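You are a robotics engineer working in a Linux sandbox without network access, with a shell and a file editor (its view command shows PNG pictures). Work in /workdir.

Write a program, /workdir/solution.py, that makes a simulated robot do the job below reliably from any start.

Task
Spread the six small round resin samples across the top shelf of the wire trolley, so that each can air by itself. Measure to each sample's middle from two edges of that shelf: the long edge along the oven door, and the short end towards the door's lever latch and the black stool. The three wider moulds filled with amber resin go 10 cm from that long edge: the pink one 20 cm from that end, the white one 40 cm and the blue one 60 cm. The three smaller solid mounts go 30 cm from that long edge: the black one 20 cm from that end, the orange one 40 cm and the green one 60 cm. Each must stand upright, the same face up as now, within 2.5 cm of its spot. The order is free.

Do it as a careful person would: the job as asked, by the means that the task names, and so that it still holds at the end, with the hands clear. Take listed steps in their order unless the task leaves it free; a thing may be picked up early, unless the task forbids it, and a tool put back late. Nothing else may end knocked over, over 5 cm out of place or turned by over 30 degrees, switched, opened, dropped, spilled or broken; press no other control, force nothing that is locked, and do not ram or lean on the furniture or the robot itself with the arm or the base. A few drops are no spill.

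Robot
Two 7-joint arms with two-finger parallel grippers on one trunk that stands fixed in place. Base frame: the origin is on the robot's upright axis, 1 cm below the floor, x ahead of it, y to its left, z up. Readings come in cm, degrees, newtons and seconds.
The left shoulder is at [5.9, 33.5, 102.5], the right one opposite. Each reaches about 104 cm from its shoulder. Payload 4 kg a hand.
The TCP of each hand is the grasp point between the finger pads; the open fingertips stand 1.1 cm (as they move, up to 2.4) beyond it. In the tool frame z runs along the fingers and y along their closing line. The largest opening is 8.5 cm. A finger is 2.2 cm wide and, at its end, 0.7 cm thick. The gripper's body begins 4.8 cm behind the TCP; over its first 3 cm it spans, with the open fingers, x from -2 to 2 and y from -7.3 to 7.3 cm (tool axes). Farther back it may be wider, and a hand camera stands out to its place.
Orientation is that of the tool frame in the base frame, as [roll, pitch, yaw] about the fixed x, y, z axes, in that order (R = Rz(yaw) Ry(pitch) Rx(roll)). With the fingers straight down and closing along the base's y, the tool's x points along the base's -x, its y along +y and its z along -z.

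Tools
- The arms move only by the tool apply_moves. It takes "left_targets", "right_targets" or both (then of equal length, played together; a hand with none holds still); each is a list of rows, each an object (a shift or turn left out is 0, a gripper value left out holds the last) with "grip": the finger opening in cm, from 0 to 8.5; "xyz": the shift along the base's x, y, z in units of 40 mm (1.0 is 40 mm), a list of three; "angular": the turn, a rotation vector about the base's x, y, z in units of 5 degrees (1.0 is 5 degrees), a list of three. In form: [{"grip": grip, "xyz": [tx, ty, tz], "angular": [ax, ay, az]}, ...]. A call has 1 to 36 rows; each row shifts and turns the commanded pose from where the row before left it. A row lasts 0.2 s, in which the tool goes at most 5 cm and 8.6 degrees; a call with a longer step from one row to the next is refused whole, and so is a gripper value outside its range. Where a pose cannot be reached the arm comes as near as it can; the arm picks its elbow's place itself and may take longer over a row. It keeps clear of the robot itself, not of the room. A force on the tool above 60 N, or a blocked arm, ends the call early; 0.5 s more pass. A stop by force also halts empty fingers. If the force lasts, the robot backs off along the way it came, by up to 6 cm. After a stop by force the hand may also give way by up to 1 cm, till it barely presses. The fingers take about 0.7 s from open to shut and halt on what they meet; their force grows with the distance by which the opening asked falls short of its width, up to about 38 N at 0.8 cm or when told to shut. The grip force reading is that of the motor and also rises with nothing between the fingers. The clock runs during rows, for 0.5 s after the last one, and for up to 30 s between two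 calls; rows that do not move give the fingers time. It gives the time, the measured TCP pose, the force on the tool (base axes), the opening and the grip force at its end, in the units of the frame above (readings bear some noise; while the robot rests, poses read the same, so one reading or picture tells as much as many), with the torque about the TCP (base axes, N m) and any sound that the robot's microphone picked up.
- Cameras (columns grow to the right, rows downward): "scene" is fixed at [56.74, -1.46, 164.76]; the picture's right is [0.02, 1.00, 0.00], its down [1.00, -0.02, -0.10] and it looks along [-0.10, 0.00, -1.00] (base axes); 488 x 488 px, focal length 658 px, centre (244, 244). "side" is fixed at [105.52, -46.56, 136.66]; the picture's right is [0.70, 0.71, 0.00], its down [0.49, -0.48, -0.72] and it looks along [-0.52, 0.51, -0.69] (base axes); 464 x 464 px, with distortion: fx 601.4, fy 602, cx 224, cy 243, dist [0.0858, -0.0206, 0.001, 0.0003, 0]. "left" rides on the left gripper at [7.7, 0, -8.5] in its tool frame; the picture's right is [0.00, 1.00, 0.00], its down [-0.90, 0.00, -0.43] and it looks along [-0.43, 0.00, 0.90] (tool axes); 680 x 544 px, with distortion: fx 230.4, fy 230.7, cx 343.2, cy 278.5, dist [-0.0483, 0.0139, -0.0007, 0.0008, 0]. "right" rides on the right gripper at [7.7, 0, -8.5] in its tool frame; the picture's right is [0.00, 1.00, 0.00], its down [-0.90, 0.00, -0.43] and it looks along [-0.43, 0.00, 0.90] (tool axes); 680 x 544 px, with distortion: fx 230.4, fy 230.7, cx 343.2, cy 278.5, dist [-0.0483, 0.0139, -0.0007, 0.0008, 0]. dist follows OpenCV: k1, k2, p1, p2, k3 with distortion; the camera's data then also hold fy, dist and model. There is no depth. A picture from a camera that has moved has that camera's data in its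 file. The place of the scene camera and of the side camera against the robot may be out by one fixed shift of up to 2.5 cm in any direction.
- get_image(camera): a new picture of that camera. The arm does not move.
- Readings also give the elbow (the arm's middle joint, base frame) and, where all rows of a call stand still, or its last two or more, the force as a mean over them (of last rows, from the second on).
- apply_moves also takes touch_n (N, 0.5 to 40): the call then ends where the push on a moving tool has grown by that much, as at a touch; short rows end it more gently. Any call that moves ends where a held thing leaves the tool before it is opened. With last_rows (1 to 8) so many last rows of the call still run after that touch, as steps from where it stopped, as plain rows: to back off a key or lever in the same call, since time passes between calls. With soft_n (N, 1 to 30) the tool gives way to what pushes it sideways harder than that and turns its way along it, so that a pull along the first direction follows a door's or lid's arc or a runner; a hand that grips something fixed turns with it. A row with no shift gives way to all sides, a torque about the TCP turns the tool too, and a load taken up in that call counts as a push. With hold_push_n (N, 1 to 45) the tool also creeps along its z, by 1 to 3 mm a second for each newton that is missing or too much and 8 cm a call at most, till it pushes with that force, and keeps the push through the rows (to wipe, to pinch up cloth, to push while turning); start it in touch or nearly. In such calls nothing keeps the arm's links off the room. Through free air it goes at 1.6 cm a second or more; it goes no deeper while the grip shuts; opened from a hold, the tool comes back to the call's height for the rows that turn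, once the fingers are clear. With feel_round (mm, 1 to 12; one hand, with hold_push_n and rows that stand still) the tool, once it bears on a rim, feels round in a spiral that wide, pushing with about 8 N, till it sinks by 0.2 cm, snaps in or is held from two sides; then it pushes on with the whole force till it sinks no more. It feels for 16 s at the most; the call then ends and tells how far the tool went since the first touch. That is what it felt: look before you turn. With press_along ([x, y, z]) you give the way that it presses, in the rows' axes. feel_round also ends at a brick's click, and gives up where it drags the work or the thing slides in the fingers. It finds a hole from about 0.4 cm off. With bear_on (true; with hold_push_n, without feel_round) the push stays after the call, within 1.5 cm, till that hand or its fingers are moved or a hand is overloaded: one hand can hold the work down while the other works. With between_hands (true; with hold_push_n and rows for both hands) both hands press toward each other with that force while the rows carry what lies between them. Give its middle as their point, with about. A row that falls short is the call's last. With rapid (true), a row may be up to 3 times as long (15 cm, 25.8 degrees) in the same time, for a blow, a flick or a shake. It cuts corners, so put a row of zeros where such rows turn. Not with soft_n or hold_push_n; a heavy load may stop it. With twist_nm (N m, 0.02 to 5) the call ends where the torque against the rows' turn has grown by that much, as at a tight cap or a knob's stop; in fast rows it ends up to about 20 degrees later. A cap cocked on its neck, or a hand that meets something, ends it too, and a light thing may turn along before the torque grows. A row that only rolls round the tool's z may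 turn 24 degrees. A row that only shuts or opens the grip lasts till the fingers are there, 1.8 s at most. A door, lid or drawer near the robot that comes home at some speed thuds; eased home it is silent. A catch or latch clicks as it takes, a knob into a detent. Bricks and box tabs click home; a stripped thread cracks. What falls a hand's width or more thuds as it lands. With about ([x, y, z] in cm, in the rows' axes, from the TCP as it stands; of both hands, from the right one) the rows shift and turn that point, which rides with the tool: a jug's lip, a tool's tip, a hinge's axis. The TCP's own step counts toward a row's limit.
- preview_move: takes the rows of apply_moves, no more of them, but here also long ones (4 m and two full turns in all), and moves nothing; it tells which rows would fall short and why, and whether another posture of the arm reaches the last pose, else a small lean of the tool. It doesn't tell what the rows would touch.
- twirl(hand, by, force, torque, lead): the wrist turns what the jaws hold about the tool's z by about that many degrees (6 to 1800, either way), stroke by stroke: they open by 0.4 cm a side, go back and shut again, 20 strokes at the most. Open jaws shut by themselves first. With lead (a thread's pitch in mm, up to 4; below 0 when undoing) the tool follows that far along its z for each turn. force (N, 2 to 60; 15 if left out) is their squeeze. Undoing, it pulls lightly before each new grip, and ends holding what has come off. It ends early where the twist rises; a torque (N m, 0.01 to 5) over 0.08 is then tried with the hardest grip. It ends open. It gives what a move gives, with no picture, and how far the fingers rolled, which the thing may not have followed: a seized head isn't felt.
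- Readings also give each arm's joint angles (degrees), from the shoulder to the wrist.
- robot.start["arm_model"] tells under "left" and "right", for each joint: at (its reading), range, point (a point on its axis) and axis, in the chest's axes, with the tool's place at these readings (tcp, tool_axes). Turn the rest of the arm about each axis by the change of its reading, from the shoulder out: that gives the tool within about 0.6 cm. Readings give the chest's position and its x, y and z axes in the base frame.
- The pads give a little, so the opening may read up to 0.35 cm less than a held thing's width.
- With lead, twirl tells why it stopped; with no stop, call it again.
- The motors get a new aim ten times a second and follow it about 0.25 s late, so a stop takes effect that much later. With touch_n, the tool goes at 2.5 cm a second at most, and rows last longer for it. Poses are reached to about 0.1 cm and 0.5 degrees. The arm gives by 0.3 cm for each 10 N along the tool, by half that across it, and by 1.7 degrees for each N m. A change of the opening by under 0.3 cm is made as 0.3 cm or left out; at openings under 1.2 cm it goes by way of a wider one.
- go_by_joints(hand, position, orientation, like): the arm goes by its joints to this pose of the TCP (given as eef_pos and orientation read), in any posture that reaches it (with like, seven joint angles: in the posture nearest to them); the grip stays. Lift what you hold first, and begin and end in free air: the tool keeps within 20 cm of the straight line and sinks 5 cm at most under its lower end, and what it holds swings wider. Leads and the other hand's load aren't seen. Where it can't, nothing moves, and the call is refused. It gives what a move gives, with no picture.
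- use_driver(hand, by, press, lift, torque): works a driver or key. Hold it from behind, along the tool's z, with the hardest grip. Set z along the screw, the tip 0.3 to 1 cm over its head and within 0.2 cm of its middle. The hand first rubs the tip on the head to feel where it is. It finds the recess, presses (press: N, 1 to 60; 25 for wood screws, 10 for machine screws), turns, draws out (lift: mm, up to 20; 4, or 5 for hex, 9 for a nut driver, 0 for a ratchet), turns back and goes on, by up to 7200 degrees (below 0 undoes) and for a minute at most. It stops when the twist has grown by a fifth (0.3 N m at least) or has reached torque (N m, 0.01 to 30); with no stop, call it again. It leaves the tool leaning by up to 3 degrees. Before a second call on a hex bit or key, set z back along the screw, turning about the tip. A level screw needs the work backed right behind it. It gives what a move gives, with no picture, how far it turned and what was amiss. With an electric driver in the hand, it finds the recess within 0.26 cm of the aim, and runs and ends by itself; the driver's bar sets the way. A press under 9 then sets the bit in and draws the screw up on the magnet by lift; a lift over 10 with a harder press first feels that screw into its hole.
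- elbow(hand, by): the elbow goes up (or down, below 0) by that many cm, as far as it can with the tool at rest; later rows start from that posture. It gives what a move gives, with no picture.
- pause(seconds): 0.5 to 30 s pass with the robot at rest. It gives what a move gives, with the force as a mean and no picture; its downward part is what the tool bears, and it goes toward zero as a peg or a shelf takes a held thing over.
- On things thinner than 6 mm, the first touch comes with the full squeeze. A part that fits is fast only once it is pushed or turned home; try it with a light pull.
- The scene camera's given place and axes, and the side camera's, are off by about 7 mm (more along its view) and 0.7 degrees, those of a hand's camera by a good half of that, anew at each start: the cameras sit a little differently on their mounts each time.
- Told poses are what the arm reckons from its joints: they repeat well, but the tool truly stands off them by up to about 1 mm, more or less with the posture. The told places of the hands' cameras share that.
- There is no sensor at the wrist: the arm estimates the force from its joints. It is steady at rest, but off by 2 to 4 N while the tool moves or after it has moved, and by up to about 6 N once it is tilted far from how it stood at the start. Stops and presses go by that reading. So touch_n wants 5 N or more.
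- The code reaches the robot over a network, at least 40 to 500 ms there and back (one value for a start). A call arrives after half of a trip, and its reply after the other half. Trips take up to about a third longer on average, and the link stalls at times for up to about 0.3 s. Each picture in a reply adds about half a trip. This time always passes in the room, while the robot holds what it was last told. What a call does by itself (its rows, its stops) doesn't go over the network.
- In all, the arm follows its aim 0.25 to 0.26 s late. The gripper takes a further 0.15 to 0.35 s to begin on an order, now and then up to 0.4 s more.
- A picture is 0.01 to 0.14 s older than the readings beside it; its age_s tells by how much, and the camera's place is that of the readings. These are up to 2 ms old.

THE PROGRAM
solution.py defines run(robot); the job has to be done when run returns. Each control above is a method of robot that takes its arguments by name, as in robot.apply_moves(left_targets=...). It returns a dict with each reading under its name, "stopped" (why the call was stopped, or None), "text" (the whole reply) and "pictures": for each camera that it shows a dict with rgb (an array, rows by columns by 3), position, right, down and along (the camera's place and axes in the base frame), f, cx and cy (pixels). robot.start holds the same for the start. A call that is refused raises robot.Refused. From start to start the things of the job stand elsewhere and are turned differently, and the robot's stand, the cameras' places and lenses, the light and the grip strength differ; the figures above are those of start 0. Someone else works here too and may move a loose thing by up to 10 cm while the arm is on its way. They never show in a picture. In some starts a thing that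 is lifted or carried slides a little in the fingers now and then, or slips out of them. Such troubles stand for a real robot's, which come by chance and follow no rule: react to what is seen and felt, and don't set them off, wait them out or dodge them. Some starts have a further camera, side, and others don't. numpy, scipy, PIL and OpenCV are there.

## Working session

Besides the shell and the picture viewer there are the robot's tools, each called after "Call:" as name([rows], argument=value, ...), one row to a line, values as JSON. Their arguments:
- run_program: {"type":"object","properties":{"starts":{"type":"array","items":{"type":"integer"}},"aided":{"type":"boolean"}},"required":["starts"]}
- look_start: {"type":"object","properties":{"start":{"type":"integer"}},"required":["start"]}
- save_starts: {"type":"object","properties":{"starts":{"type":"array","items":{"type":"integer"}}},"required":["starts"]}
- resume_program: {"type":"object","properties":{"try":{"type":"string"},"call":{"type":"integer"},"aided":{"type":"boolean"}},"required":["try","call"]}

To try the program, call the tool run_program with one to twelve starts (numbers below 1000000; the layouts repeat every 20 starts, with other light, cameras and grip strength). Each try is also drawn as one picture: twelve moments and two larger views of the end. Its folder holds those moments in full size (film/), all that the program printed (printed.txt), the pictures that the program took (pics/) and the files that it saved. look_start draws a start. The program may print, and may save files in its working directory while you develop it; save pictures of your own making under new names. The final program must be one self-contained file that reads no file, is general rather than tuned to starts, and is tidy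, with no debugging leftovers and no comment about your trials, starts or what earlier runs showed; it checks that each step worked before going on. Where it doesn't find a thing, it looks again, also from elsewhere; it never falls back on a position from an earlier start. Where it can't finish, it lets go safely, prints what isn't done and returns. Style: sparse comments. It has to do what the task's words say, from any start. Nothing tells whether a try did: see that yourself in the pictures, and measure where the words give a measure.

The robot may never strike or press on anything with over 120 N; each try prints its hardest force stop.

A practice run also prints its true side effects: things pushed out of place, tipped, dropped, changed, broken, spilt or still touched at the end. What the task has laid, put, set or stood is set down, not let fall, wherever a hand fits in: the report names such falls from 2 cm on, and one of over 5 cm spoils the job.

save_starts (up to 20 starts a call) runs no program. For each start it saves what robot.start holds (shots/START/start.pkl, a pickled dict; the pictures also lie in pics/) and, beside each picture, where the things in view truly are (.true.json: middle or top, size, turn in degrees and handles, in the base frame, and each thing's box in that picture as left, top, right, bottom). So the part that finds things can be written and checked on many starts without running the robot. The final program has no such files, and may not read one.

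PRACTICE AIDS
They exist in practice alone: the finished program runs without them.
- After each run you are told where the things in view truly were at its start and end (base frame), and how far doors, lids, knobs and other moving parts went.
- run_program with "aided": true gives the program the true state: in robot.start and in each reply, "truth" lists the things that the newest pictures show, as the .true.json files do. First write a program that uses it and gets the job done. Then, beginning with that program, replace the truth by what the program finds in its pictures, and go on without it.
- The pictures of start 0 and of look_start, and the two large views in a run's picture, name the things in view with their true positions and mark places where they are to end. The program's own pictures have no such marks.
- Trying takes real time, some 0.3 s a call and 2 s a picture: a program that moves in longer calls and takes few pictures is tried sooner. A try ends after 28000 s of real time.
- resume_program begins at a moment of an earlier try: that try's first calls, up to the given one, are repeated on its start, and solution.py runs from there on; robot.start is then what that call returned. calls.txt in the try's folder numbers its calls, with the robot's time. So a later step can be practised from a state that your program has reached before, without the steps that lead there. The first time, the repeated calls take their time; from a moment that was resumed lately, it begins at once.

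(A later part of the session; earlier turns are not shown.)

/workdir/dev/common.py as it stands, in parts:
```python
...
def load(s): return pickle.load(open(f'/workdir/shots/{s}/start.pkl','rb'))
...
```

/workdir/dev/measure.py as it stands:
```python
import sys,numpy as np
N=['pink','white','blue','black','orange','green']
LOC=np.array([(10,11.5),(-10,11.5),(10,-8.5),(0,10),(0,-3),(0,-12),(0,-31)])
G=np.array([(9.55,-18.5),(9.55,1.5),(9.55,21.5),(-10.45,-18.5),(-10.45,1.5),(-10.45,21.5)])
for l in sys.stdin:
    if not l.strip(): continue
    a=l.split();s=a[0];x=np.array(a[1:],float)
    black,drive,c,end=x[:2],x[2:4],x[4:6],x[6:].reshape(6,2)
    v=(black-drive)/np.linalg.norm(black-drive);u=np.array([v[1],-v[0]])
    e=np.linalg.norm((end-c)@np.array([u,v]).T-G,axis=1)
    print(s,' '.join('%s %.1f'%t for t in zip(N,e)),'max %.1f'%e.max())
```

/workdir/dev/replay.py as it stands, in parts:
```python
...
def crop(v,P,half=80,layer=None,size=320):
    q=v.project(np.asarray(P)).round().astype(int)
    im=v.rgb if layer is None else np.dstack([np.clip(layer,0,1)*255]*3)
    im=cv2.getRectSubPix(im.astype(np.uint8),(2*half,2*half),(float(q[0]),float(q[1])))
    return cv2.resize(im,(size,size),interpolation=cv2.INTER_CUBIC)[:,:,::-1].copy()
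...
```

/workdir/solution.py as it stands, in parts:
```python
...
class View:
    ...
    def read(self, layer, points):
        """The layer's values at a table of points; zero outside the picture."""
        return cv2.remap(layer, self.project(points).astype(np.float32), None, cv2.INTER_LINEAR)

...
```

View /workdir/runs/013_start1002/film.png

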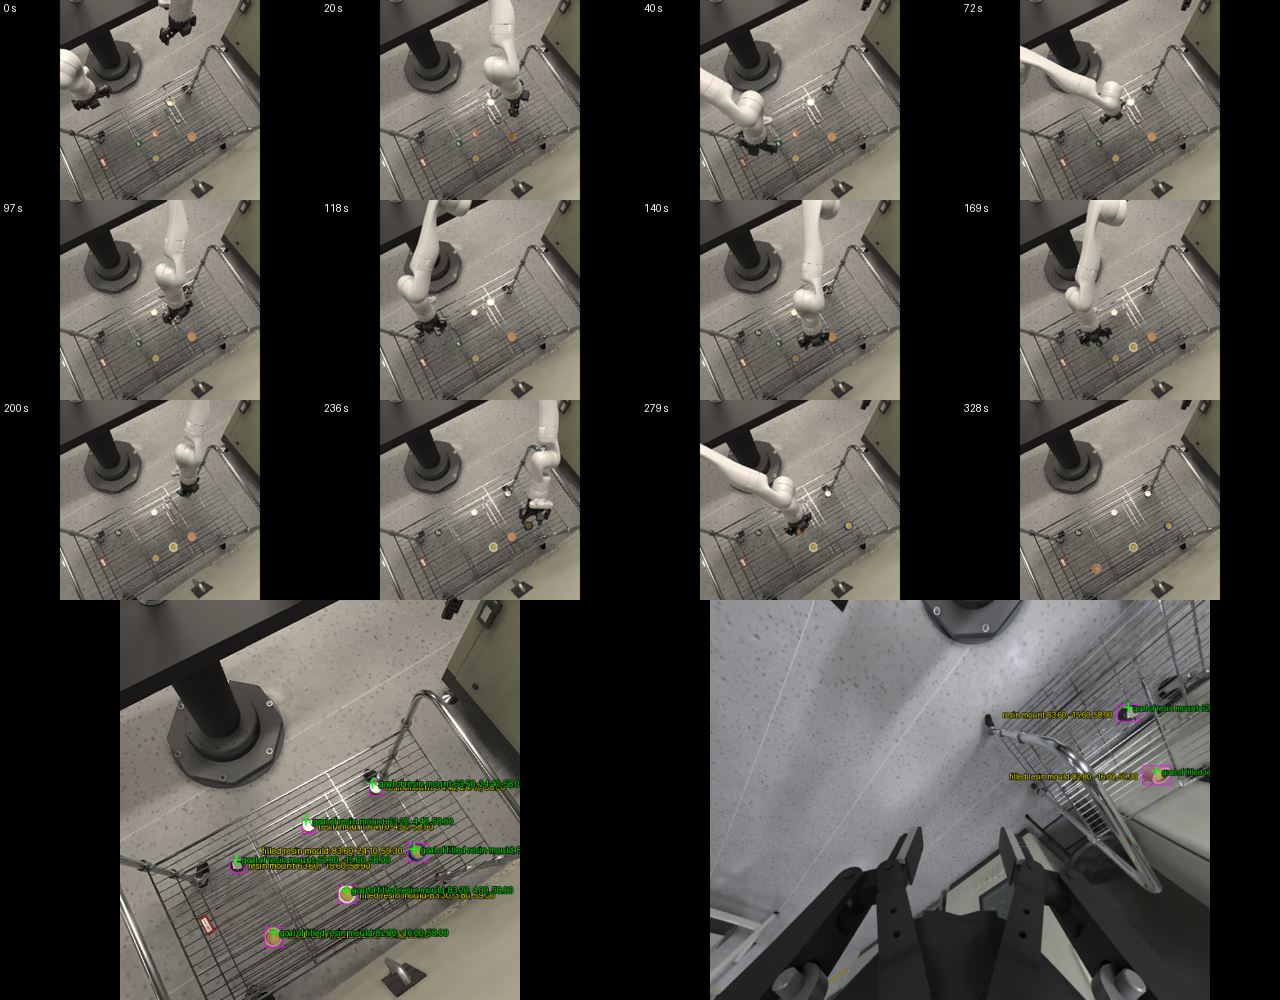

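Call:
run_program(starts=[1010,1011,1012,1013,1014,1015,1016,1017,1018,1019])

```text
start 1010: the program ran to its end; ended at 238 s after 126 calls; force stops 0; side effects: none; picture: runs/014_start1010/film.png
truly, at the start (base frame, cm): filled resin mould middle [70.7, 6.1, 60.2], turned -3.0 degrees; wire trolley top shelf top [59.5, -4.2, 58.9], turned -6.0 degrees; filled resin mould middle [50.8, 8.3, 60.2], turned -3.0 degrees; filled resin mould middle [68.6, -13.7, 60.2], turned -3.0 degrees; resin mount middle [60.6, 5.7, 59.8], turned -3.0 degrees; resin mount middle [59.2, -7.2, 59.8], turned -3.0 degrees; resin mount middle [58.2, -16.1, 59.8], turned -3.0 degrees; flash drive middle [56.2, -35.0, 59.3], turned -3.0 degrees
truly, at the end (base frame, cm): filled resin mould middle [67.1, -23.5, 60.2], turned -28.0 degrees; wire trolley top shelf top [59.6, -4.2, 58.9], turned -6.0 degrees; filled resin mould middle [69.3, -3.6, 60.2], turned -21.0 degrees; filled resin mould middle [71.6, 16.2, 60.2], turned 19.0 degrees; resin mount middle [48.1, -21.3, 59.8], turned -30.0 degrees; resin mount middle [50.2, -1.6, 59.8], turned 7.0 degrees; resin mount middle [52.3, 18.3, 59.8], turned 27.0 degrees; flash drive middle [56.2, -35.0, 59.3], turned -3.0 degrees
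truly, parts that move: bake oven door latch turns from 0 (shut) to 90 (open) degrees: 0 at the start, 0 to 0 on the way, 0 at the end; bake oven door turns from 0 (shut) to 100 (open) degrees: 0 at the start, 0 to 0 on the way, 0 at the end
All six samples stand at their spots.

start 1011: the program ran to its end; ended at 250 s after 112 calls; force stops 0; side effects: none; picture: runs/014_start1011/film.png
truly, at the start (base frame, cm): filled resin mould middle [66.2, 36.1, 60.5], turned 5.0 degrees; wire trolley top shelf top [56.5, 24.3, 59.2], turned 2.0 degrees; filled resin mould middle [46.2, 35.5, 60.5], turned 5.0 degrees; filled resin mould middle [66.8, 16.1, 60.5], turned 5.0 degrees; resin mount middle [56.3, 34.3, 60.1], turned 5.0 degrees; resin mount middle [56.6, 21.3, 60.1], turned 5.0 degrees; resin mount middle [56.9, 12.3, 60.1], turned 5.0 degrees; flash drive middle [57.4, -6.7, 59.7], turned 5.0 degrees
truly, at the end (base frame, cm): filled resin mould middle [66.5, 6.1, 60.5], turned -21.0 degrees; wire trolley top shelf top [56.5, 24.3, 59.2], turned 2.0 degrees; filled resin mould middle [66.1, 26.1, 60.5], turned -5.0 degrees; filled resin mould middle [65.7, 46.0, 60.5], turned 33.0 degrees; resin mount middle [47.3, 5.6, 60.1], turned -30.0 degrees; resin mount middle [46.7, 25.7, 60.1], turned 13.0 degrees; resin mount middle [46.4, 45.5, 60.1], turned 44.0 degrees
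truly, parts that move: bake oven door turns from 0 (shut) to 100 (open) degrees: 0 at the start, 0 to 0 on the way, 0 at the end
All six samples stand at their spots.

start 1012: the program ran to its end; ended at 230 s after 112 calls; force stops 0; side effects: none; picture: runs/014_start1012/film.png
truly, at the start (base frame, cm): filled resin mould middle [55.8, 21.2, 60.6], turned 6.0 degrees; wire trolley top shelf top [46.4, 9.2, 59.3], turned 3.0 degrees; filled resin mould middle [35.9, 20.2, 60.6], turned 6.0 degrees; filled resin mould middle [56.8, 1.2, 60.6], turned 6.0 degrees; resin mount middle [45.9, 19.2, 60.2], turned 6.0 degrees; resin mount middle [46.6, 6.2, 60.2], turned 6.0 degrees; resin mount middle [47.0, -2.8, 60.2], turned 6.0 degrees; flash drive middle [48.0, -21.8, 59.8], turned 6.0 degrees; bake oven door middle [103.6, 42.8, 63.6], turned to 0.0 degrees (shut 0.0, open 100.0); wire trolley middle [46.4, 9.2, 46.3], turned 3.0 degrees
truly, at the end (base frame, cm): filled resin mould middle [56.9, -8.7, 60.6], turned -16.0 degrees; wire trolley top shelf top [46.4, 9.2, 59.3], turned 3.0 degrees; filled resin mould middle [56.1, 11.3, 60.6], turned -7.0 degrees; filled resin mould middle [55.1, 31.3, 60.6], turned 36.0 degrees; resin mount middle [37.9, -9.7, 60.2], turned -9.0 degrees; resin mount middle [36.6, 10.3, 60.2], turned 17.0 degrees; resin mount middle [35.6, 30.2, 60.2], turned 35.0 degrees; flash drive middle [48.0, -21.8, 59.8], turned 6.0 degrees
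truly, parts that move: bake oven door turns from 0 (shut) to 100 (open) degrees: 0 at the start, 0 to 0 on the way, 0 at the end
All six samples stand at their spots.

start 1013: the program ran to its end; ended at 309 s after 148 calls; force stops 0; side effects: none; picture: runs/014_start1013/film.png
truly, at the start (base frame, cm): filled resin mould middle [70.7, 17.8, 59.3], turned 2.0 degrees; wire trolley top shelf top [60.5, 6.5, 58.0], turned -1.0 degrees; filled resin mould middle [50.7, 18.2, 59.3], turned 2.0 degrees; filled resin mould middle [70.3, -2.2, 59.3], turned 2.0 degrees; resin mount middle [60.7, 16.5, 58.9], turned 2.0 degrees; resin mount middle [60.4, 3.5, 58.9], turned 2.0 degrees; resin mount middle [60.2, -5.5, 58.9], turned 2.0 degrees; flash drive middle [59.9, -24.5, 58.5], turned 2.0 degrees
truly, at the end (base frame, cm): filled resin mould middle [69.8, -12.1, 59.3], turned -20.0 degrees; wire trolley top shelf top [60.5, 6.5, 58.0], turned -1.0 degrees; filled resin mould middle [70.3, 7.8, 59.3], turned -1.0 degrees; filled resin mould middle [70.7, 27.8, 59.3], turned 26.0 degrees; resin mount middle [50.5, -11.8, 58.9], turned -15.0 degrees; resin mount middle [51.0, 8.3, 58.9], turned 11.0 degrees; resin mount middle [51.2, 28.1, 58.9], turned 39.0 degrees; flash drive middle [59.9, -24.5, 58.5], turned 2.0 degrees
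truly, parts that move: bake oven door turns from 0 (shut) to 100 (open) degrees: 0 at the start, 0 to 0 on the way, 0 at the end; bake oven door latch turns from 0 (shut) to 90 (open) degrees: 0 at the start, 0 to 0 on the way, 0 at the end
Looking again: the green sample was not seen standing where expected.
The green sample was not carried all the way; looking for it again.
All six samples stand at their spots.

start 1014: the program ran to its end; ended at 255 s after 112 calls; force stops 0; side effects: none; picture: runs/014_start1014/film.png
truly, at the start (base frame, cm): filled resin mould middle [53.8, 16.2, 60.4], turned 5.0 degrees; wire trolley top shelf top [44.2, 4.4, 59.1], turned 2.0 degrees; filled resin mould middle [33.8, 15.6, 60.4], turned 5.0 degrees; filled resin mould middle [54.4, -3.8, 60.4], turned 5.0 degrees; resin mount middle [43.8, 14.4, 60.0], turned 5.0 degrees; resin mount middle [44.2, 1.4, 60.0], turned 5.0 degrees; resin mount middle [44.5, -7.6, 60.0], turned 5.0 degrees; flash drive middle [45.1, -26.6, 59.6], turned 5.0 degrees
truly, at the end (base frame, cm): filled resin mould middle [54.2, -13.7, 60.4], turned -19.0 degrees; wire trolley top shelf top [44.2, 4.4, 59.1], turned 2.0 degrees; filled resin mould middle [53.7, 6.4, 60.4], turned -15.0 degrees; filled resin mould middle [53.2, 26.2, 60.4], turned 35.0 degrees; resin mount middle [35.0, -14.1, 60.0], turned 2.0 degrees; resin mount middle [34.4, 5.8, 60.0], turned 17.0 degrees; resin mount middle [33.8, 25.7, 60.0], turned 36.0 degrees; flash drive middle [45.1, -26.6, 59.6], turned 5.0 degrees
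The way to the black sample has changed; aiming again.
All six samples stand at their spots.

start 1015: the program ran to its end; ended at 247 s after 112 calls; force stops 0; side effects: none; picture: runs/014_start1015/film.png
truly, at the start (base frame, cm): filled resin mould middle [69.2, 33.9, 60.3], turned 6.0 degrees; wire trolley top shelf top [59.6, 22.0, 59.0], turned 2.0 degrees; filled resin mould middle [49.2, 33.1, 60.3], turned 6.0 degrees; filled resin mould middle [70.0, 13.9, 60.3], turned 6.0 degrees; resin mount middle [59.2, 32.0, 59.9], turned 6.0 degrees; resin mount middle [59.7, 19.0, 59.9], turned 6.0 degrees; resin mount middle [60.1, 10.0, 59.9], turned 6.0 degrees; flash drive middle [60.9, -8.9, 59.5], turned 6.0 degrees
truly, at the end (base frame, cm): filled resin mould middle [70.0, 3.9, 60.3], turned -20.0 degrees; wire trolley top shelf top [59.7, 22.0, 59.0], turned 2.0 degrees; filled resin mould middle [69.4, 23.9, 60.3], turned -3.0 degrees; filled resin mould middle [68.5, 43.8, 60.3], turned 30.0 degrees; resin mount middle [50.6, 3.3, 59.9], turned -27.0 degrees; resin mount middle [50.1, 23.4, 59.9], turned 13.0 degrees; resin mount middle [49.2, 43.1, 59.9], turned 41.0 degrees
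truly, parts that move: bake oven door turns from 0 (shut) to 100 (open) degrees: 0 at the start, 0 to 0 on the way, 0 at the end; bake oven door latch turns from 0 (shut) to 90 (open) degrees: 0 at the start, 0 to 0 on the way, 0 at the end
All six samples stand at their spots.

start 1016: the program ran to its end; ended at 236 s after 127 calls; force stops 0; side effects: none; picture: runs/014_start1016/film.png
truly, at the start (base frame, cm): filled resin mould middle [74.8, 6.3, 59.9], turned -6.0 degrees; wire trolley top shelf top [63.0, -3.4, 58.6], turned -9.0 degrees; filled resin mould middle [55.0, 9.6, 59.9], turned -6.0 degrees; filled resin mould middle [71.5, -13.4, 59.9], turned -6.0 degrees; resin mount middle [64.7, 6.5, 59.5], turned -6.0 degrees; resin mount middle [62.5, -6.3, 59.5], turned -6.0 degrees; resin mount middle [61.1, -15.2, 59.5], turned -6.0 degrees; flash drive middle [58.0, -34.0, 59.1], turned -6.0 degrees; bake oven door latch middle [92.2, -26.8, 85.3], turned to 0.0 degrees (shut 0.0, open 90.0); bake oven door middle [102.2, 19.7, 62.9], turned to 0.0 degrees (shut 0.0, open 100.0)
truly, at the end (base frame, cm): filled resin mould middle [69.6, -23.0, 59.9], turned -25.0 degrees; wire trolley top shelf top [63.1, -3.4, 58.6], turned -9.0 degrees; filled resin mould middle [72.9, -3.4, 59.9], turned -22.0 degrees; filled resin mould middle [76.1, 16.4, 59.9], turned 15.0 degrees; resin mount middle [50.8, -19.8, 59.5], turned -24.0 degrees; resin mount middle [53.8, -0.2, 59.5], turned 3.0 degrees; resin mount middle [57.0, 19.5, 59.5], turned 22.0 degrees; flash drive middle [58.0, -34.0, 59.1], turned -6.0 degrees
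truly, parts that move: bake oven door latch turns from 0 (shut) to 90 (open) degrees: 0 at the start, 0 to 0 on the way, 0 at the end; bake oven door turns from 0 (shut) to 100 (open) degrees: 0 at the start, 0 to 0 on the way, 0 at the end
All six samples stand at their spots.

start 1017: the program ran to its end; ended at 314 s after 150 calls; force stops 0; side effects: none; picture: runs/014_start1017/film.png
truly, at the start (base frame, cm): filled resin mould middle [70.6, 25.7, 59.7], turned 3.0 degrees; wire trolley top shelf top [60.4, 14.4, 58.4], turned -1.0 degrees; filled resin mould middle [50.6, 26.1, 59.7], turned 3.0 degrees; filled resin mould middle [70.3, 5.7, 59.7], turned 3.0 degrees; resin mount middle [60.6, 24.4, 59.3], turned 3.0 degrees; resin mount middle [60.4, 11.4, 59.3], turned 3.0 degrees; resin mount middle [60.2, 2.4, 59.3], turned 3.0 degrees; flash drive middle [59.9, -16.6, 58.9], turned 3.0 degrees
truly, at the end (base frame, cm): filled resin mould middle [69.7, -4.3, 59.7], turned -21.0 degrees; wire trolley top shelf top [60.4, 14.4, 58.4], turned -1.0 degrees; filled resin mould middle [70.3, 15.8, 59.7], turned -20.0 degrees; filled resin mould middle [70.8, 35.6, 59.7], turned 27.0 degrees; resin mount middle [50.3, -4.0, 59.3], turned -27.0 degrees; resin mount middle [50.9, 16.3, 59.3], turned 11.0 degrees; resin mount middle [51.3, 36.0, 59.3], turned 36.0 degrees
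truly, parts that move: bake oven door turns from 0 (shut) to 100 (open) degrees: 0 at the start, 0 to 0 on the way, 0 at the end; bake oven door latch turns from 0 (shut) to 90 (open) degrees: 0 at the start, 0 to 0 on the way, 0 at the end
Looking again: the white sample was not seen standing where expected.
All six samples stand at their spots.

start 1018: the program ran to its end; ended at 264 s after 127 calls; force stops 0; side effects: none; picture: runs/014_start1018/film.png
truly, at the start (base frame, cm): filled resin mould middle [75.5, 10.5, 60.4], turned -4.0 degrees; wire trolley top shelf top [64.1, 0.4, 59.1], turned -7.0 degrees; filled resin mould middle [55.6, 13.1, 60.4], turned -4.0 degrees; filled resin mould middle [72.9, -9.3, 60.4], turned -4.0 degrees; resin mount middle [65.4, 10.3, 60.0], turned -4.0 degrees; resin mount middle [63.7, -2.6, 60.0], turned -4.0 degrees; resin mount middle [62.6, -11.5, 60.0], turned -4.0 degrees; flash drive middle [60.1, -30.4, 59.6], turned -4.0 degrees
truly, at the end (base frame, cm): filled resin mould middle [71.4, -19.2, 60.4], turned -39.0 degrees; wire trolley top shelf top [64.1, 0.4, 59.1], turned -7.0 degrees; filled resin mould middle [74.1, 0.8, 60.4], turned -22.0 degrees; filled resin mould middle [76.2, 20.6, 60.4], turned 34.0 degrees; resin mount middle [52.1, -16.6, 60.0], turned -28.0 degrees; resin mount middle [54.8, 3.2, 60.0], turned 6.0 degrees; resin mount middle [57.0, 23.0, 60.0], turned 22.0 degrees; flash drive middle [60.1, -30.4, 59.6], turned -4.0 degrees
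The black sample was not carried all the way; looking for it again.
All six samples stand at their spots.

start 1019: the program ran to its end; ended at 244 s after 116 calls; force stops 0; side effects: none; picture: runs/014_start1019/film.png
truly, at the start (base frame, cm): filled resin mould middle [66.3, 10.9, 59.3], turned 6.0 degrees; wire trolley top shelf top [56.9, -1.1, 58.0], turned 3.0 degrees; filled resin mould middle [46.3, 9.9, 59.3], turned 6.0 degrees; filled resin mould middle [67.3, -9.1, 59.3], turned 6.0 degrees; resin mount middle [56.4, 8.9, 58.9], turned 6.0 degrees; resin mount middle [57.0, -4.1, 58.9], turned 6.0 degrees; resin mount middle [57.5, -13.1, 58.9], turned 6.0 degrees; flash drive middle [58.4, -32.0, 58.5], turned 6.0 degrees
truly, at the end (base frame, cm): filled resin mould middle [67.5, -18.8, 59.3], turned -16.0 degrees; wire trolley top shelf top [56.9, -1.1, 58.0], turned 3.0 degrees; filled resin mould middle [66.5, 1.2, 59.3], turned -11.0 degrees; filled resin mould middle [65.3, 21.0, 59.3], turned 30.0 degrees; resin mount middle [48.1, -19.9, 58.9], turned -4.0 degrees; resin mount middle [47.1, 0.1, 58.9], turned 16.0 degrees; resin mount middle [46.2, 20.1, 58.9], turned 38.0 degrees; flash drive middle [58.4, -32.0, 58.5], turned 6.0 degrees
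truly, parts that move: bake oven door turns from 0 (shut) to 100 (open) degrees: 0 at the start, 0 to 0 on the way, 0 at the end; bake oven door latch turns from 0 (shut) to 90 (open) degrees: 0 at the start, 0 to 0 on the way, 0 at the end
The way to the black sample has changed; aiming again.
All six samples stand at their spots.
```

```bash
cd /workdir && sed -n 60,90p runs/013_start1002/calls.txt | cut -c1-200
```

```text
60 136.3 s apply_moves
61 137.8 s apply_moves
62 139.7 s apply_moves
63 140.0 s get_image
64 142.2 s apply_moves
65 143.7 s apply_moves
66 144.0 s get_image
67 146.4 s apply_moves
68 146.6 s get_image
69 149.5 s apply_moves
70 149.8 s get_image
71 152.5 s apply_moves
72 153.9 s apply_moves
73 155.5 s apply_moves
74 158.8 s apply_moves
75 160.2 s apply_moves
76 162.1 s apply_moves
77 162.4 s get_image
78 165.0 s apply_moves
79 166.6 s apply_moves
80 166.8 s get_image
81 169.3 s apply_moves
82 169.5 s get_image
83 172.2 s apply_moves
84 172.4 s get_image
85 174.5 s apply_moves
86 175.9 s apply_moves
87 178.4 s apply_moves
88 180.0 s apply_moves
89 181.9 s apply_moves
90 182.2 s get_image
```

```bash
cd /workdir && python dev/measure.py <<'E'
1010 60.6 5.7 56.2 -35.0 59.6 -4.2 67.1 -23.5 69.3 -3.6 71.6 16.2 48.1 -21.3 50.2 -1.6 52.3 18.3
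1011 56.3 34.3 57.4 -6.7 56.5 24.3 66.5 6.1 66.1 26.1 65.7 46.0 47.3 5.6 46.7 25.7 46.4 45.5
1012 45.9 19.2 48.0 -21.8 46.4 9.2 56.9 -8.7 56.1 11.3 55.1 31.3 37.9 -9.7 36.6 10.3 35.6 30.2
1013 60.7 16.5 59.9 -24.5 60.5 6.5 69.8 -12.1 70.3 7.8 70.7 27.8 50.5 -11.8 51.0 8.3 51.2 28.1
1014 43.8 14.4 45.1 -26.6 44.2 4.4 54.2 -13.7 53.7 6.4 53.2 26.2 35.0 -14.1 34.4 5.8 33.8 25.7
1015 59.2 32.0 60.9 -8.9 59.7 22.0 70.0 3.9 69.4 23.9 68.5 43.8 50.6 3.3 50.1 23.4 49.2 43.1
1016 64.7 6.5 58.0 -34.0 63.1 -3.4 69.6 -23.0 72.9 -3.4 76.1 16.4 50.8 -19.8 53.8 -0.2 57.0 19.5
1017 60.6 24.4 59.9 -16.6 60.4 14.4 69.7 -4.3 70.3 15.8 70.8 35.6 50.3 -4.0 50.9 16.3 51.3 36.0
1018 65.4 10.3 60.1 -30.4 64.1 0.4 71.4 -19.2 74.1 0.8 76.2 20.6 52.1 -16.6 54.8 3.2 57.0 23.0
1019 56.4 8.9 58.4 -32.0 56.9 -1.1 67.5 -18.8 66.5 1.2 65.3 21.0 48.1 -19.9 47.1 0.1 46.2 20.1
E
ls runs/014_start1017/pics/*.png | xargs -n1 basename | tr '\n' ' '; echo; ls runs/014_start1013/pics/*.png | xargs -n1 basename | tr '\n' ' '; echo; grep -n go_by runs/014_start1017/calls.txt runs/014_start1013/calls.txt | cut -d: -f1,3; cat runs/014_start1017/pics/000_left.json
```

```text
1010 pink 0.1 white 0.1 blue 0.2 black 0.9 orange 0.8 green 0.8 max 0.9
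1011 pink 0.1 white 0.1 blue 0.2 black 0.8 orange 0.7 green 0.9 max 0.9
1012 pink 0.1 white 0.3 blue 0.3 black 1.0 orange 0.7 green 0.7 max 1.0
1013 pink 0.1 white 0.2 blue 0.2 black 0.8 orange 0.9 green 0.7 max 0.9
1014 pink 0.2 white 0.2 blue 0.1 black 0.7 orange 0.7 green 0.7 max 0.7
1015 pink 0.0 white 0.2 blue 0.2 black 0.6 orange 1.0 green 0.8 max 1.0
1016 pink 0.2 white 0.2 blue 0.2 black 1.0 orange 0.8 green 0.7 max 1.0
1017 pink 0.1 white 0.3 blue 0.5 black 0.7 orange 0.9 green 1.0 max 1.0
1018 pink 0.2 white 0.4 blue 0.2 black 0.8 orange 0.9 green 0.5 max 0.9
1019 pink 0.3 white 0.4 blue 0.2 black 0.8 orange 0.7 green 0.8 max 0.8
000_left.png 000_right.png 000_scene.png 000_side.png 009_left.png 012_left.png 014_left.png 020_right.png 022_right.png 025_right.png 028_right.png 030_right.png 032_right.png 041_right.png 047_left.png 049_left.png 051_left.png 060_left.png 064_left.png 066_left.png 072_left.png 075_left.png 077_left.png 082_right.png 085_right.png 087_right.png 092_left.png 095_left.png 097_left.png 106_left.png 110_left.png 112_left.png 114_left.png 122_left.png 125_left.png 127_left.png 130_left.png 138_left.png 141_left.png 143_left.png 145_left.png 153_left.png 157_left.png 159_left.png 161_left.png 169_left.png 171_left.png 173_left.png 177_right.png 179_right.png 
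000_left.png 000_right.png 000_scene.png 000_side.png 009_left.png 011_left.png 014_left.png 019_right.png 022_right.png 024_right.png 027_right.png 029_right.png 031_right.png 040_right.png 044_right.png 046_right.png 049_right.png 058_right.png 063_left.png 066_left.png 068_left.png 077_left.png 080_left.png 083_left.png 089_left.png 092_left.png 094_left.png 099_right.png 101_right.png 104_right.png 110_left.png 112_left.png 114_left.png 121_left.png 124_left.png 126_left.png 129_left.png 137_left.png 140_left.png 142_left.png 144_left.png 152_left.png 156_left.png 158_left.png 160_left.png 168_left.png 170_left.png 172_left.png 176_right.png 178_right.png 
runs/014_start1017/calls.txt:2 19.9 s go_by_joints
runs/014_start1017/calls.txt:4 25.1 s go_by_joints
runs/014_start1017/calls.txt:12 40.8 s go_by_joints
runs/014_start1017/calls.txt:33 91.0 s go_by_joints
runs/014_start1017/calls.txt:54 127.8 s go_by_joints
runs/014_start1017/calls.txt:62 146.2 s go_by_joints
runs/014_start1017/calls.txt:70 174.7 s go_by_joints
runs/014_start1017/calls.txt:145 298.1 s go_by_joints
runs/014_start1017/calls.txt:150 314.0 s go_by_joints
runs/014_start1013/calls.txt:2 20.1 s go_by_joints
runs/014_start1013/calls.txt:4 23.7 s go_by_joints
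runs/014_start1013/calls.txt:12 40.6 s go_by_joints
runs/014_start1013/calls.txt:47 111.6 s go_by_joints
runs/014_start1013/calls.txt:68 148.8 s go_by_joints
runs/014_start1013/calls.txt:76 166.3 s go_by_joints
runs/014_start1013/calls.txt:84 194.5 s go_by_joints
runs/014_start1013/calls.txt:143 294.9 s go_by_joints
runs/014_start1013/calls.txt:148 309.4 s go_by_joints
{"position": [52.99, 44.41, 93.15], "right": [-0.0008, 1.0, -0.0004], "down": [0.9033, 0.001, 0.4291], "along": [0.4291, -0.0, -0.9033], "f": 230.4, "cx": 343.2, "cy": 278.5, "fy": 230.7, "dist": [-0.0483, 0.0139, -0.0007, 0.0008, 0], "model": "radial", "age_s": 0.068}
```

```bash
cd /workdir && python - <<'E'
from PIL import Image
import json,glob,numpy as np,cv2
fs=['014_start1017/pics/064_left','014_start1017/pics/066_left','014_start1013/pics/080_left','014_start1013/pics/083_left']
m=Image.new('RGB',(1360,1088))
for k,f in enumerate(fs): m.paste(Image.open('runs/'+f+'.png'),(680*(k%2),544*(k//2)))
m.save('dev/miss_pair2.png')
T='''1000 59.4 69.0 -26.4 68.9 -6.3 68.7 13.6 49.5 -26.3 49.5 -6.5 49.4 13.5
1001 57.7 65.1 -2.3 68.5 17.3 71.7 37.1 46.0 0.7 49.4 20.7 52.6 40.1
1002 58.0 82.8 -16.0 83.3 3.8 83.6 24.1 63.6 -15.6 64.1 4.5 64.4 24.4
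1003 59.0 69.6 -20.9 70.8 -0.9 72.2 18.9 50.3 -19.6 51.5 0.4 52.7 20.4
1004 57.5 65.9 -2.9 68.0 17.1 69.7 36.9 46.7 -0.9 48.7 19.2 50.8 38.9
1005 58.8 71.5 -13.7 72.2 6.4 72.7 26.2 52.2 -13.0 53.0 7.0 53.5 26.9
1006 58.3 66.7 -12.1 66.5 7.8 66.2 27.9 47.5 -12.4 47.4 7.6 46.9 27.4
1007 57.7 74.1 -23.7 73.3 -3.8 72.7 16.1 54.7 -24.5 54.0 -4.6 53.1 15.3
1008 57.9 65.2 -6.6 66.6 13.4 67.8 33.2 45.8 -5.3 47.3 14.7 48.7 34.5
1009 58.8 71.8 -13.1 73.6 6.9 75.4 26.7 52.3 -11.3 54.2 8.8 56.2 28.5
1010 58.9 67.1 -23.5 69.3 -3.6 71.6 16.2 48.1 -21.3 50.2 -1.6 52.3 18.3
1011 59.2 66.5 6.1 66.1 26.1 65.7 46.0 47.3 5.6 46.7 25.7 46.4 45.5
1012 59.3 56.9 -8.7 56.1 11.3 55.1 31.3 37.9 -9.7 36.6 10.3 35.6 30.2
1013 58.0 69.8 -12.1 70.3 7.8 70.7 27.8 50.5 -11.8 51.0 8.3 51.2 28.1
1014 59.1 54.2 -13.7 53.7 6.4 53.2 26.2 35.0 -14.1 34.4 5.8 33.8 25.7
1015 59.0 70.0 3.9 69.4 23.9 68.5 43.8 50.6 3.3 50.1 23.4 49.2 43.1
1016 58.6 69.6 -23.0 72.9 -3.4 76.1 16.4 50.8 -19.8 53.8 -0.2 57.0 19.5
1017 58.4 69.7 -4.3 70.3 15.8 70.8 35.6 50.3 -4.0 50.9 16.3 51.3 36.0
1018 59.1 71.4 -19.2 74.1 0.8 76.2 20.6 52.1 -16.6 54.8 3.2 57.0 23.0
1019 58.0 67.5 -18.8 66.5 1.2 65.3 21.0 48.1 -19.9 47.1 0.1 46.2 20.1'''
S=96
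M=Image.new('RGB',(S*12+20,S*10),'white')
for k,l in enumerate(T.split('\n')):
    a=l.split();z=float(a[1]);P=np.array(a[2:],float).reshape(6,2)
    fs=sorted(glob.glob(f'runs/01[34]_start{a[0]}/pics/*.png'))[-4:]
    for j,p in enumerate(P):
        X=np.append(p,z+1.5)
        f=min(fs,key=lambda f:np.linalg.norm(json.load(open(f[:-3]+'json'))['position']-X))
        c=json.load(open(f[:-3]+'json'));R=np.array([c['right'],c['down'],c['along']])
        px=cv2.projectPoints((R@(X-c['position']))[None],np.zeros(3),np.zeros(3),np.array([[c['f'],0,c['cx']],[0,c['fy'],c['cy']],[0,0,1]]),np.array(c['dist'],float))[0].ravel()
        M.paste(Image.open(f).crop((int(px[0])-22,int(px[1])-22,int(px[0])+22,int(px[1])+22)).resize((S,S),Image.BICUBIC),((k//10)*(6*S+20)+j*S,(k%10)*S))
M.save('dev/final_faces.png')
E
```

```text
(no output)
```

View /workdir/dev/final_faces.png

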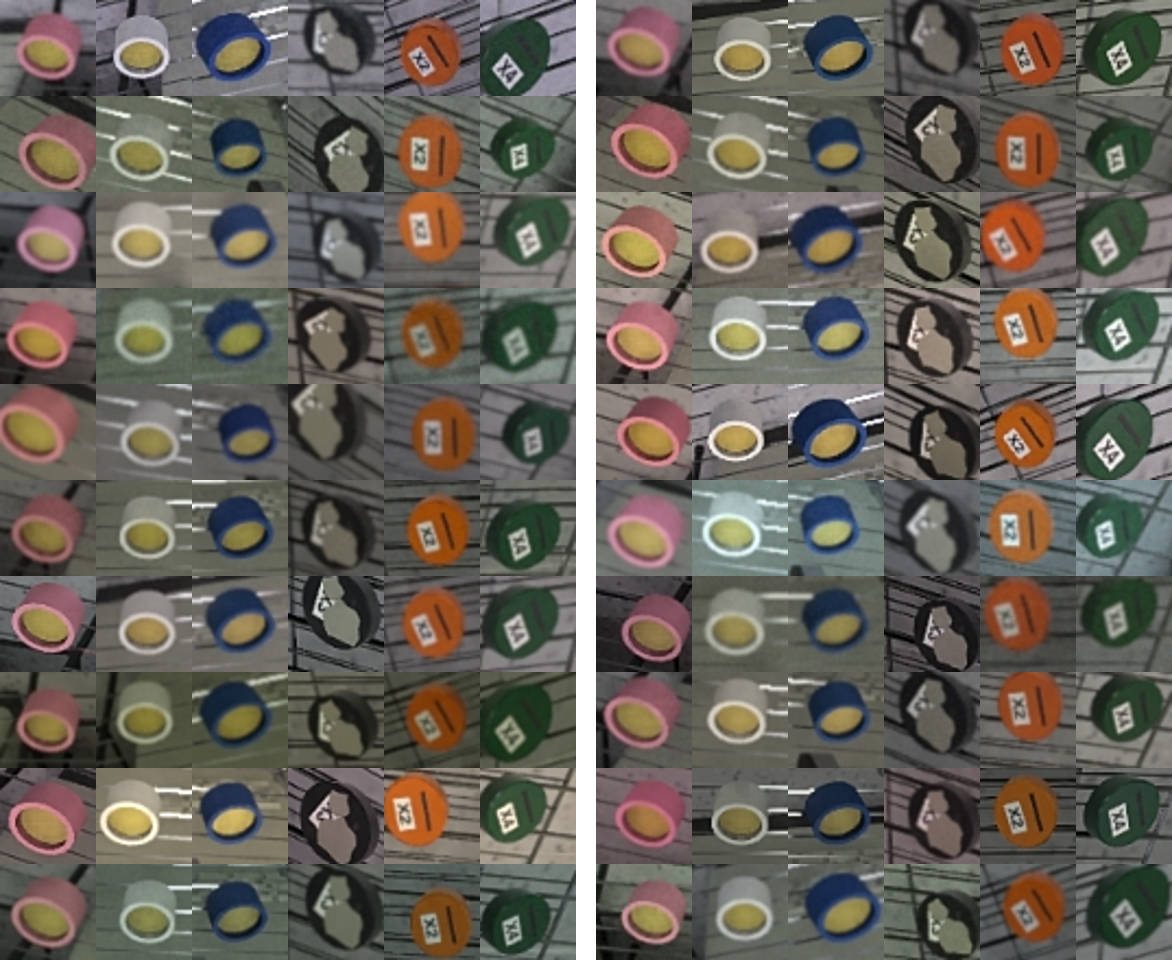

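View /workdir/dev/miss_pair2.png

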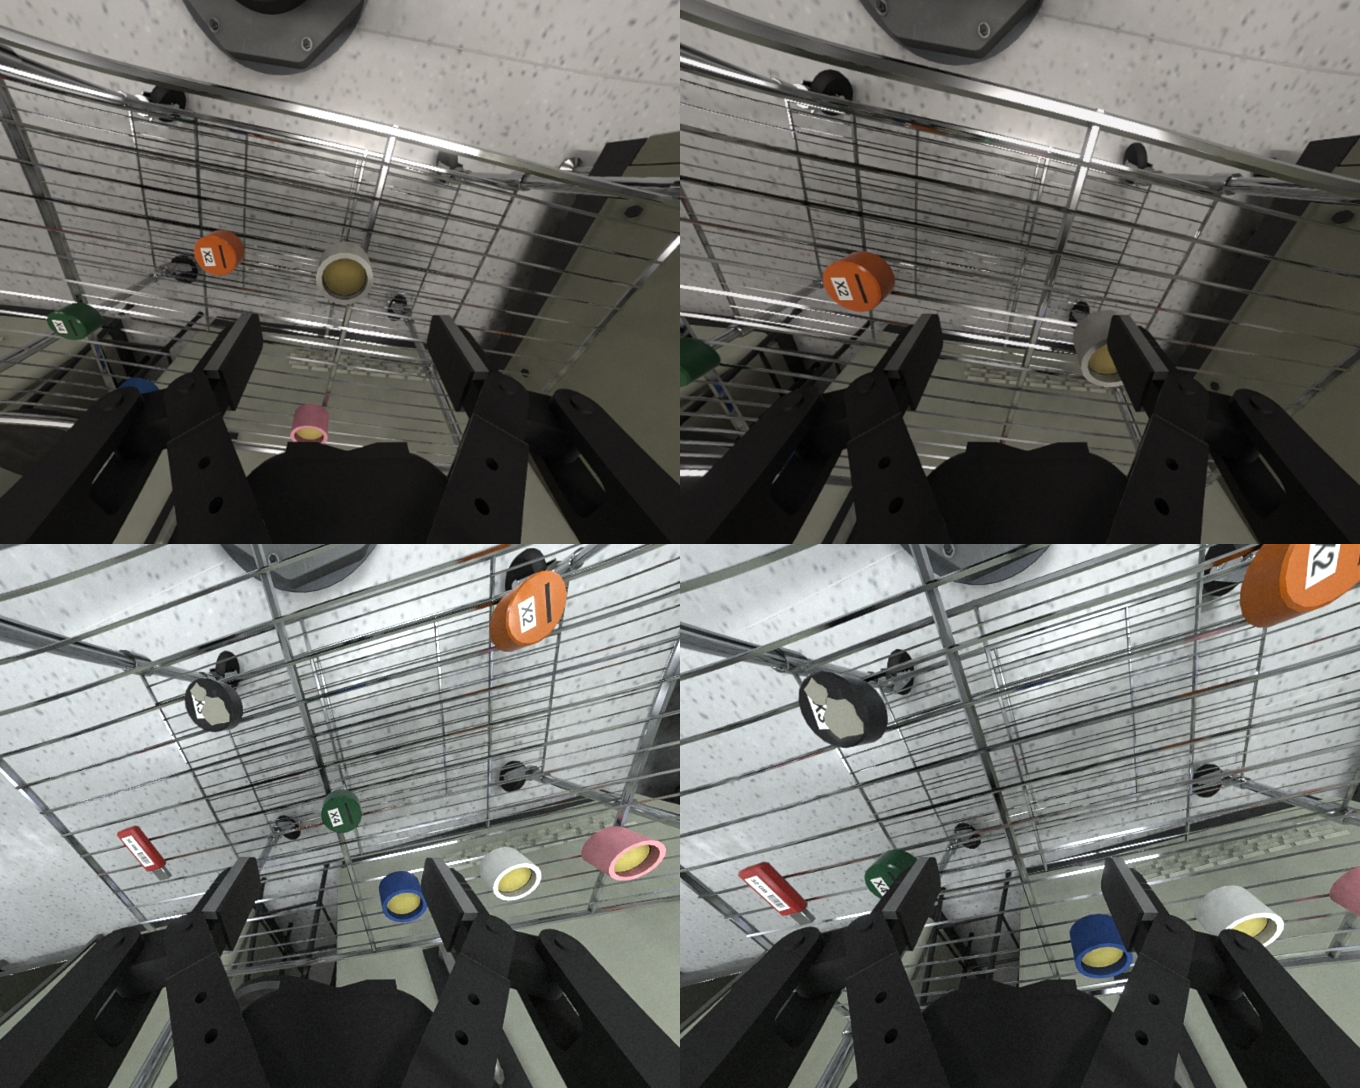

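```bash
cd /workdir && md5sum solution.py runs/013_start1000/solution.py runs/014_start1019/solution.py && python - <<'E'
import glob,re
for d in sorted(glob.glob('runs/01[34]_*')):
    n=open(d+'/printed.txt').read().count('not carried')
    s=''.join({'apply_moves':'m','get_image':'I','go_by_joints':'J'}[l.split()[3]] for l in open(d+'/calls.txt') if len(l.split())>3 and l.split()[0].isdigit())
    if n: print(d,n,'moves between grasp picture and next picture:',[len(x) for x in re.findall(r'ImImI(m{3,})(?=I)',s)])
E
```

```text
88f9b6d00c9f7b69c20bd6766628670c  solution.py
88f9b6d00c9f7b69c20bd6766628670c  runs/013_start1000/solution.py
88f9b6d00c9f7b69c20bd6766628670c  runs/014_start1019/solution.py
runs/013_start1002 2 moves between grasp picture and next picture: [6, 6, 5, 6, 5, 6, 6, 6, 6]
runs/013_start1003 1 moves between grasp picture and next picture: [6, 7, 6, 5, 6, 6, 6]
runs/013_start1006 1 moves between grasp picture and next picture: [6, 5, 6, 6, 6, 6, 6]
runs/014_start1013 1 moves between grasp picture and next picture: [6, 6, 6, 5, 6, 6, 6]
runs/014_start1018 1 moves between grasp picture and next picture: [6, 5, 6, 6, 6, 6, 6]
```

```bash
cd /workdir && python - <<'E'
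import glob,re,json,numpy as np
for d in sorted(glob.glob('runs/01[34]_*')):
    s=''.join({'apply_moves':'m','get_image':'I','go_by_joints':'J'}[l.split()[3]] for l in open(d+'/calls.txt') if len(l.split())>3 and l.split()[0].isdigit())
    fs=[f for f in sorted(glob.glob(d+'/pics/*.json')) if '/000_' not in f]
    for m in re.finditer(r'ImImI(m{5})(?=I)',s):
        k=s[:m.start(1)].count('I')
        a,b=(np.array(json.load(open(fs[i]))['position']) for i in (k-1,k))
        print(d,'hand moved sideways by %.1f cm before it opened'%np.linalg.norm((b-a)[:2]))
E
```

```text
runs/013_start1002 hand moved sideways by 21.2 cm before it opened
runs/013_start1002 hand moved sideways by 14.4 cm before it opened
runs/013_start1003 hand moved sideways by 25.8 cm before it opened
runs/013_start1006 hand moved sideways by 27.7 cm before it opened
runs/014_start1013 hand moved sideways by 23.2 cm before it opened
runs/014_start1018 hand moved sideways by 22.4 cm before it opened
```

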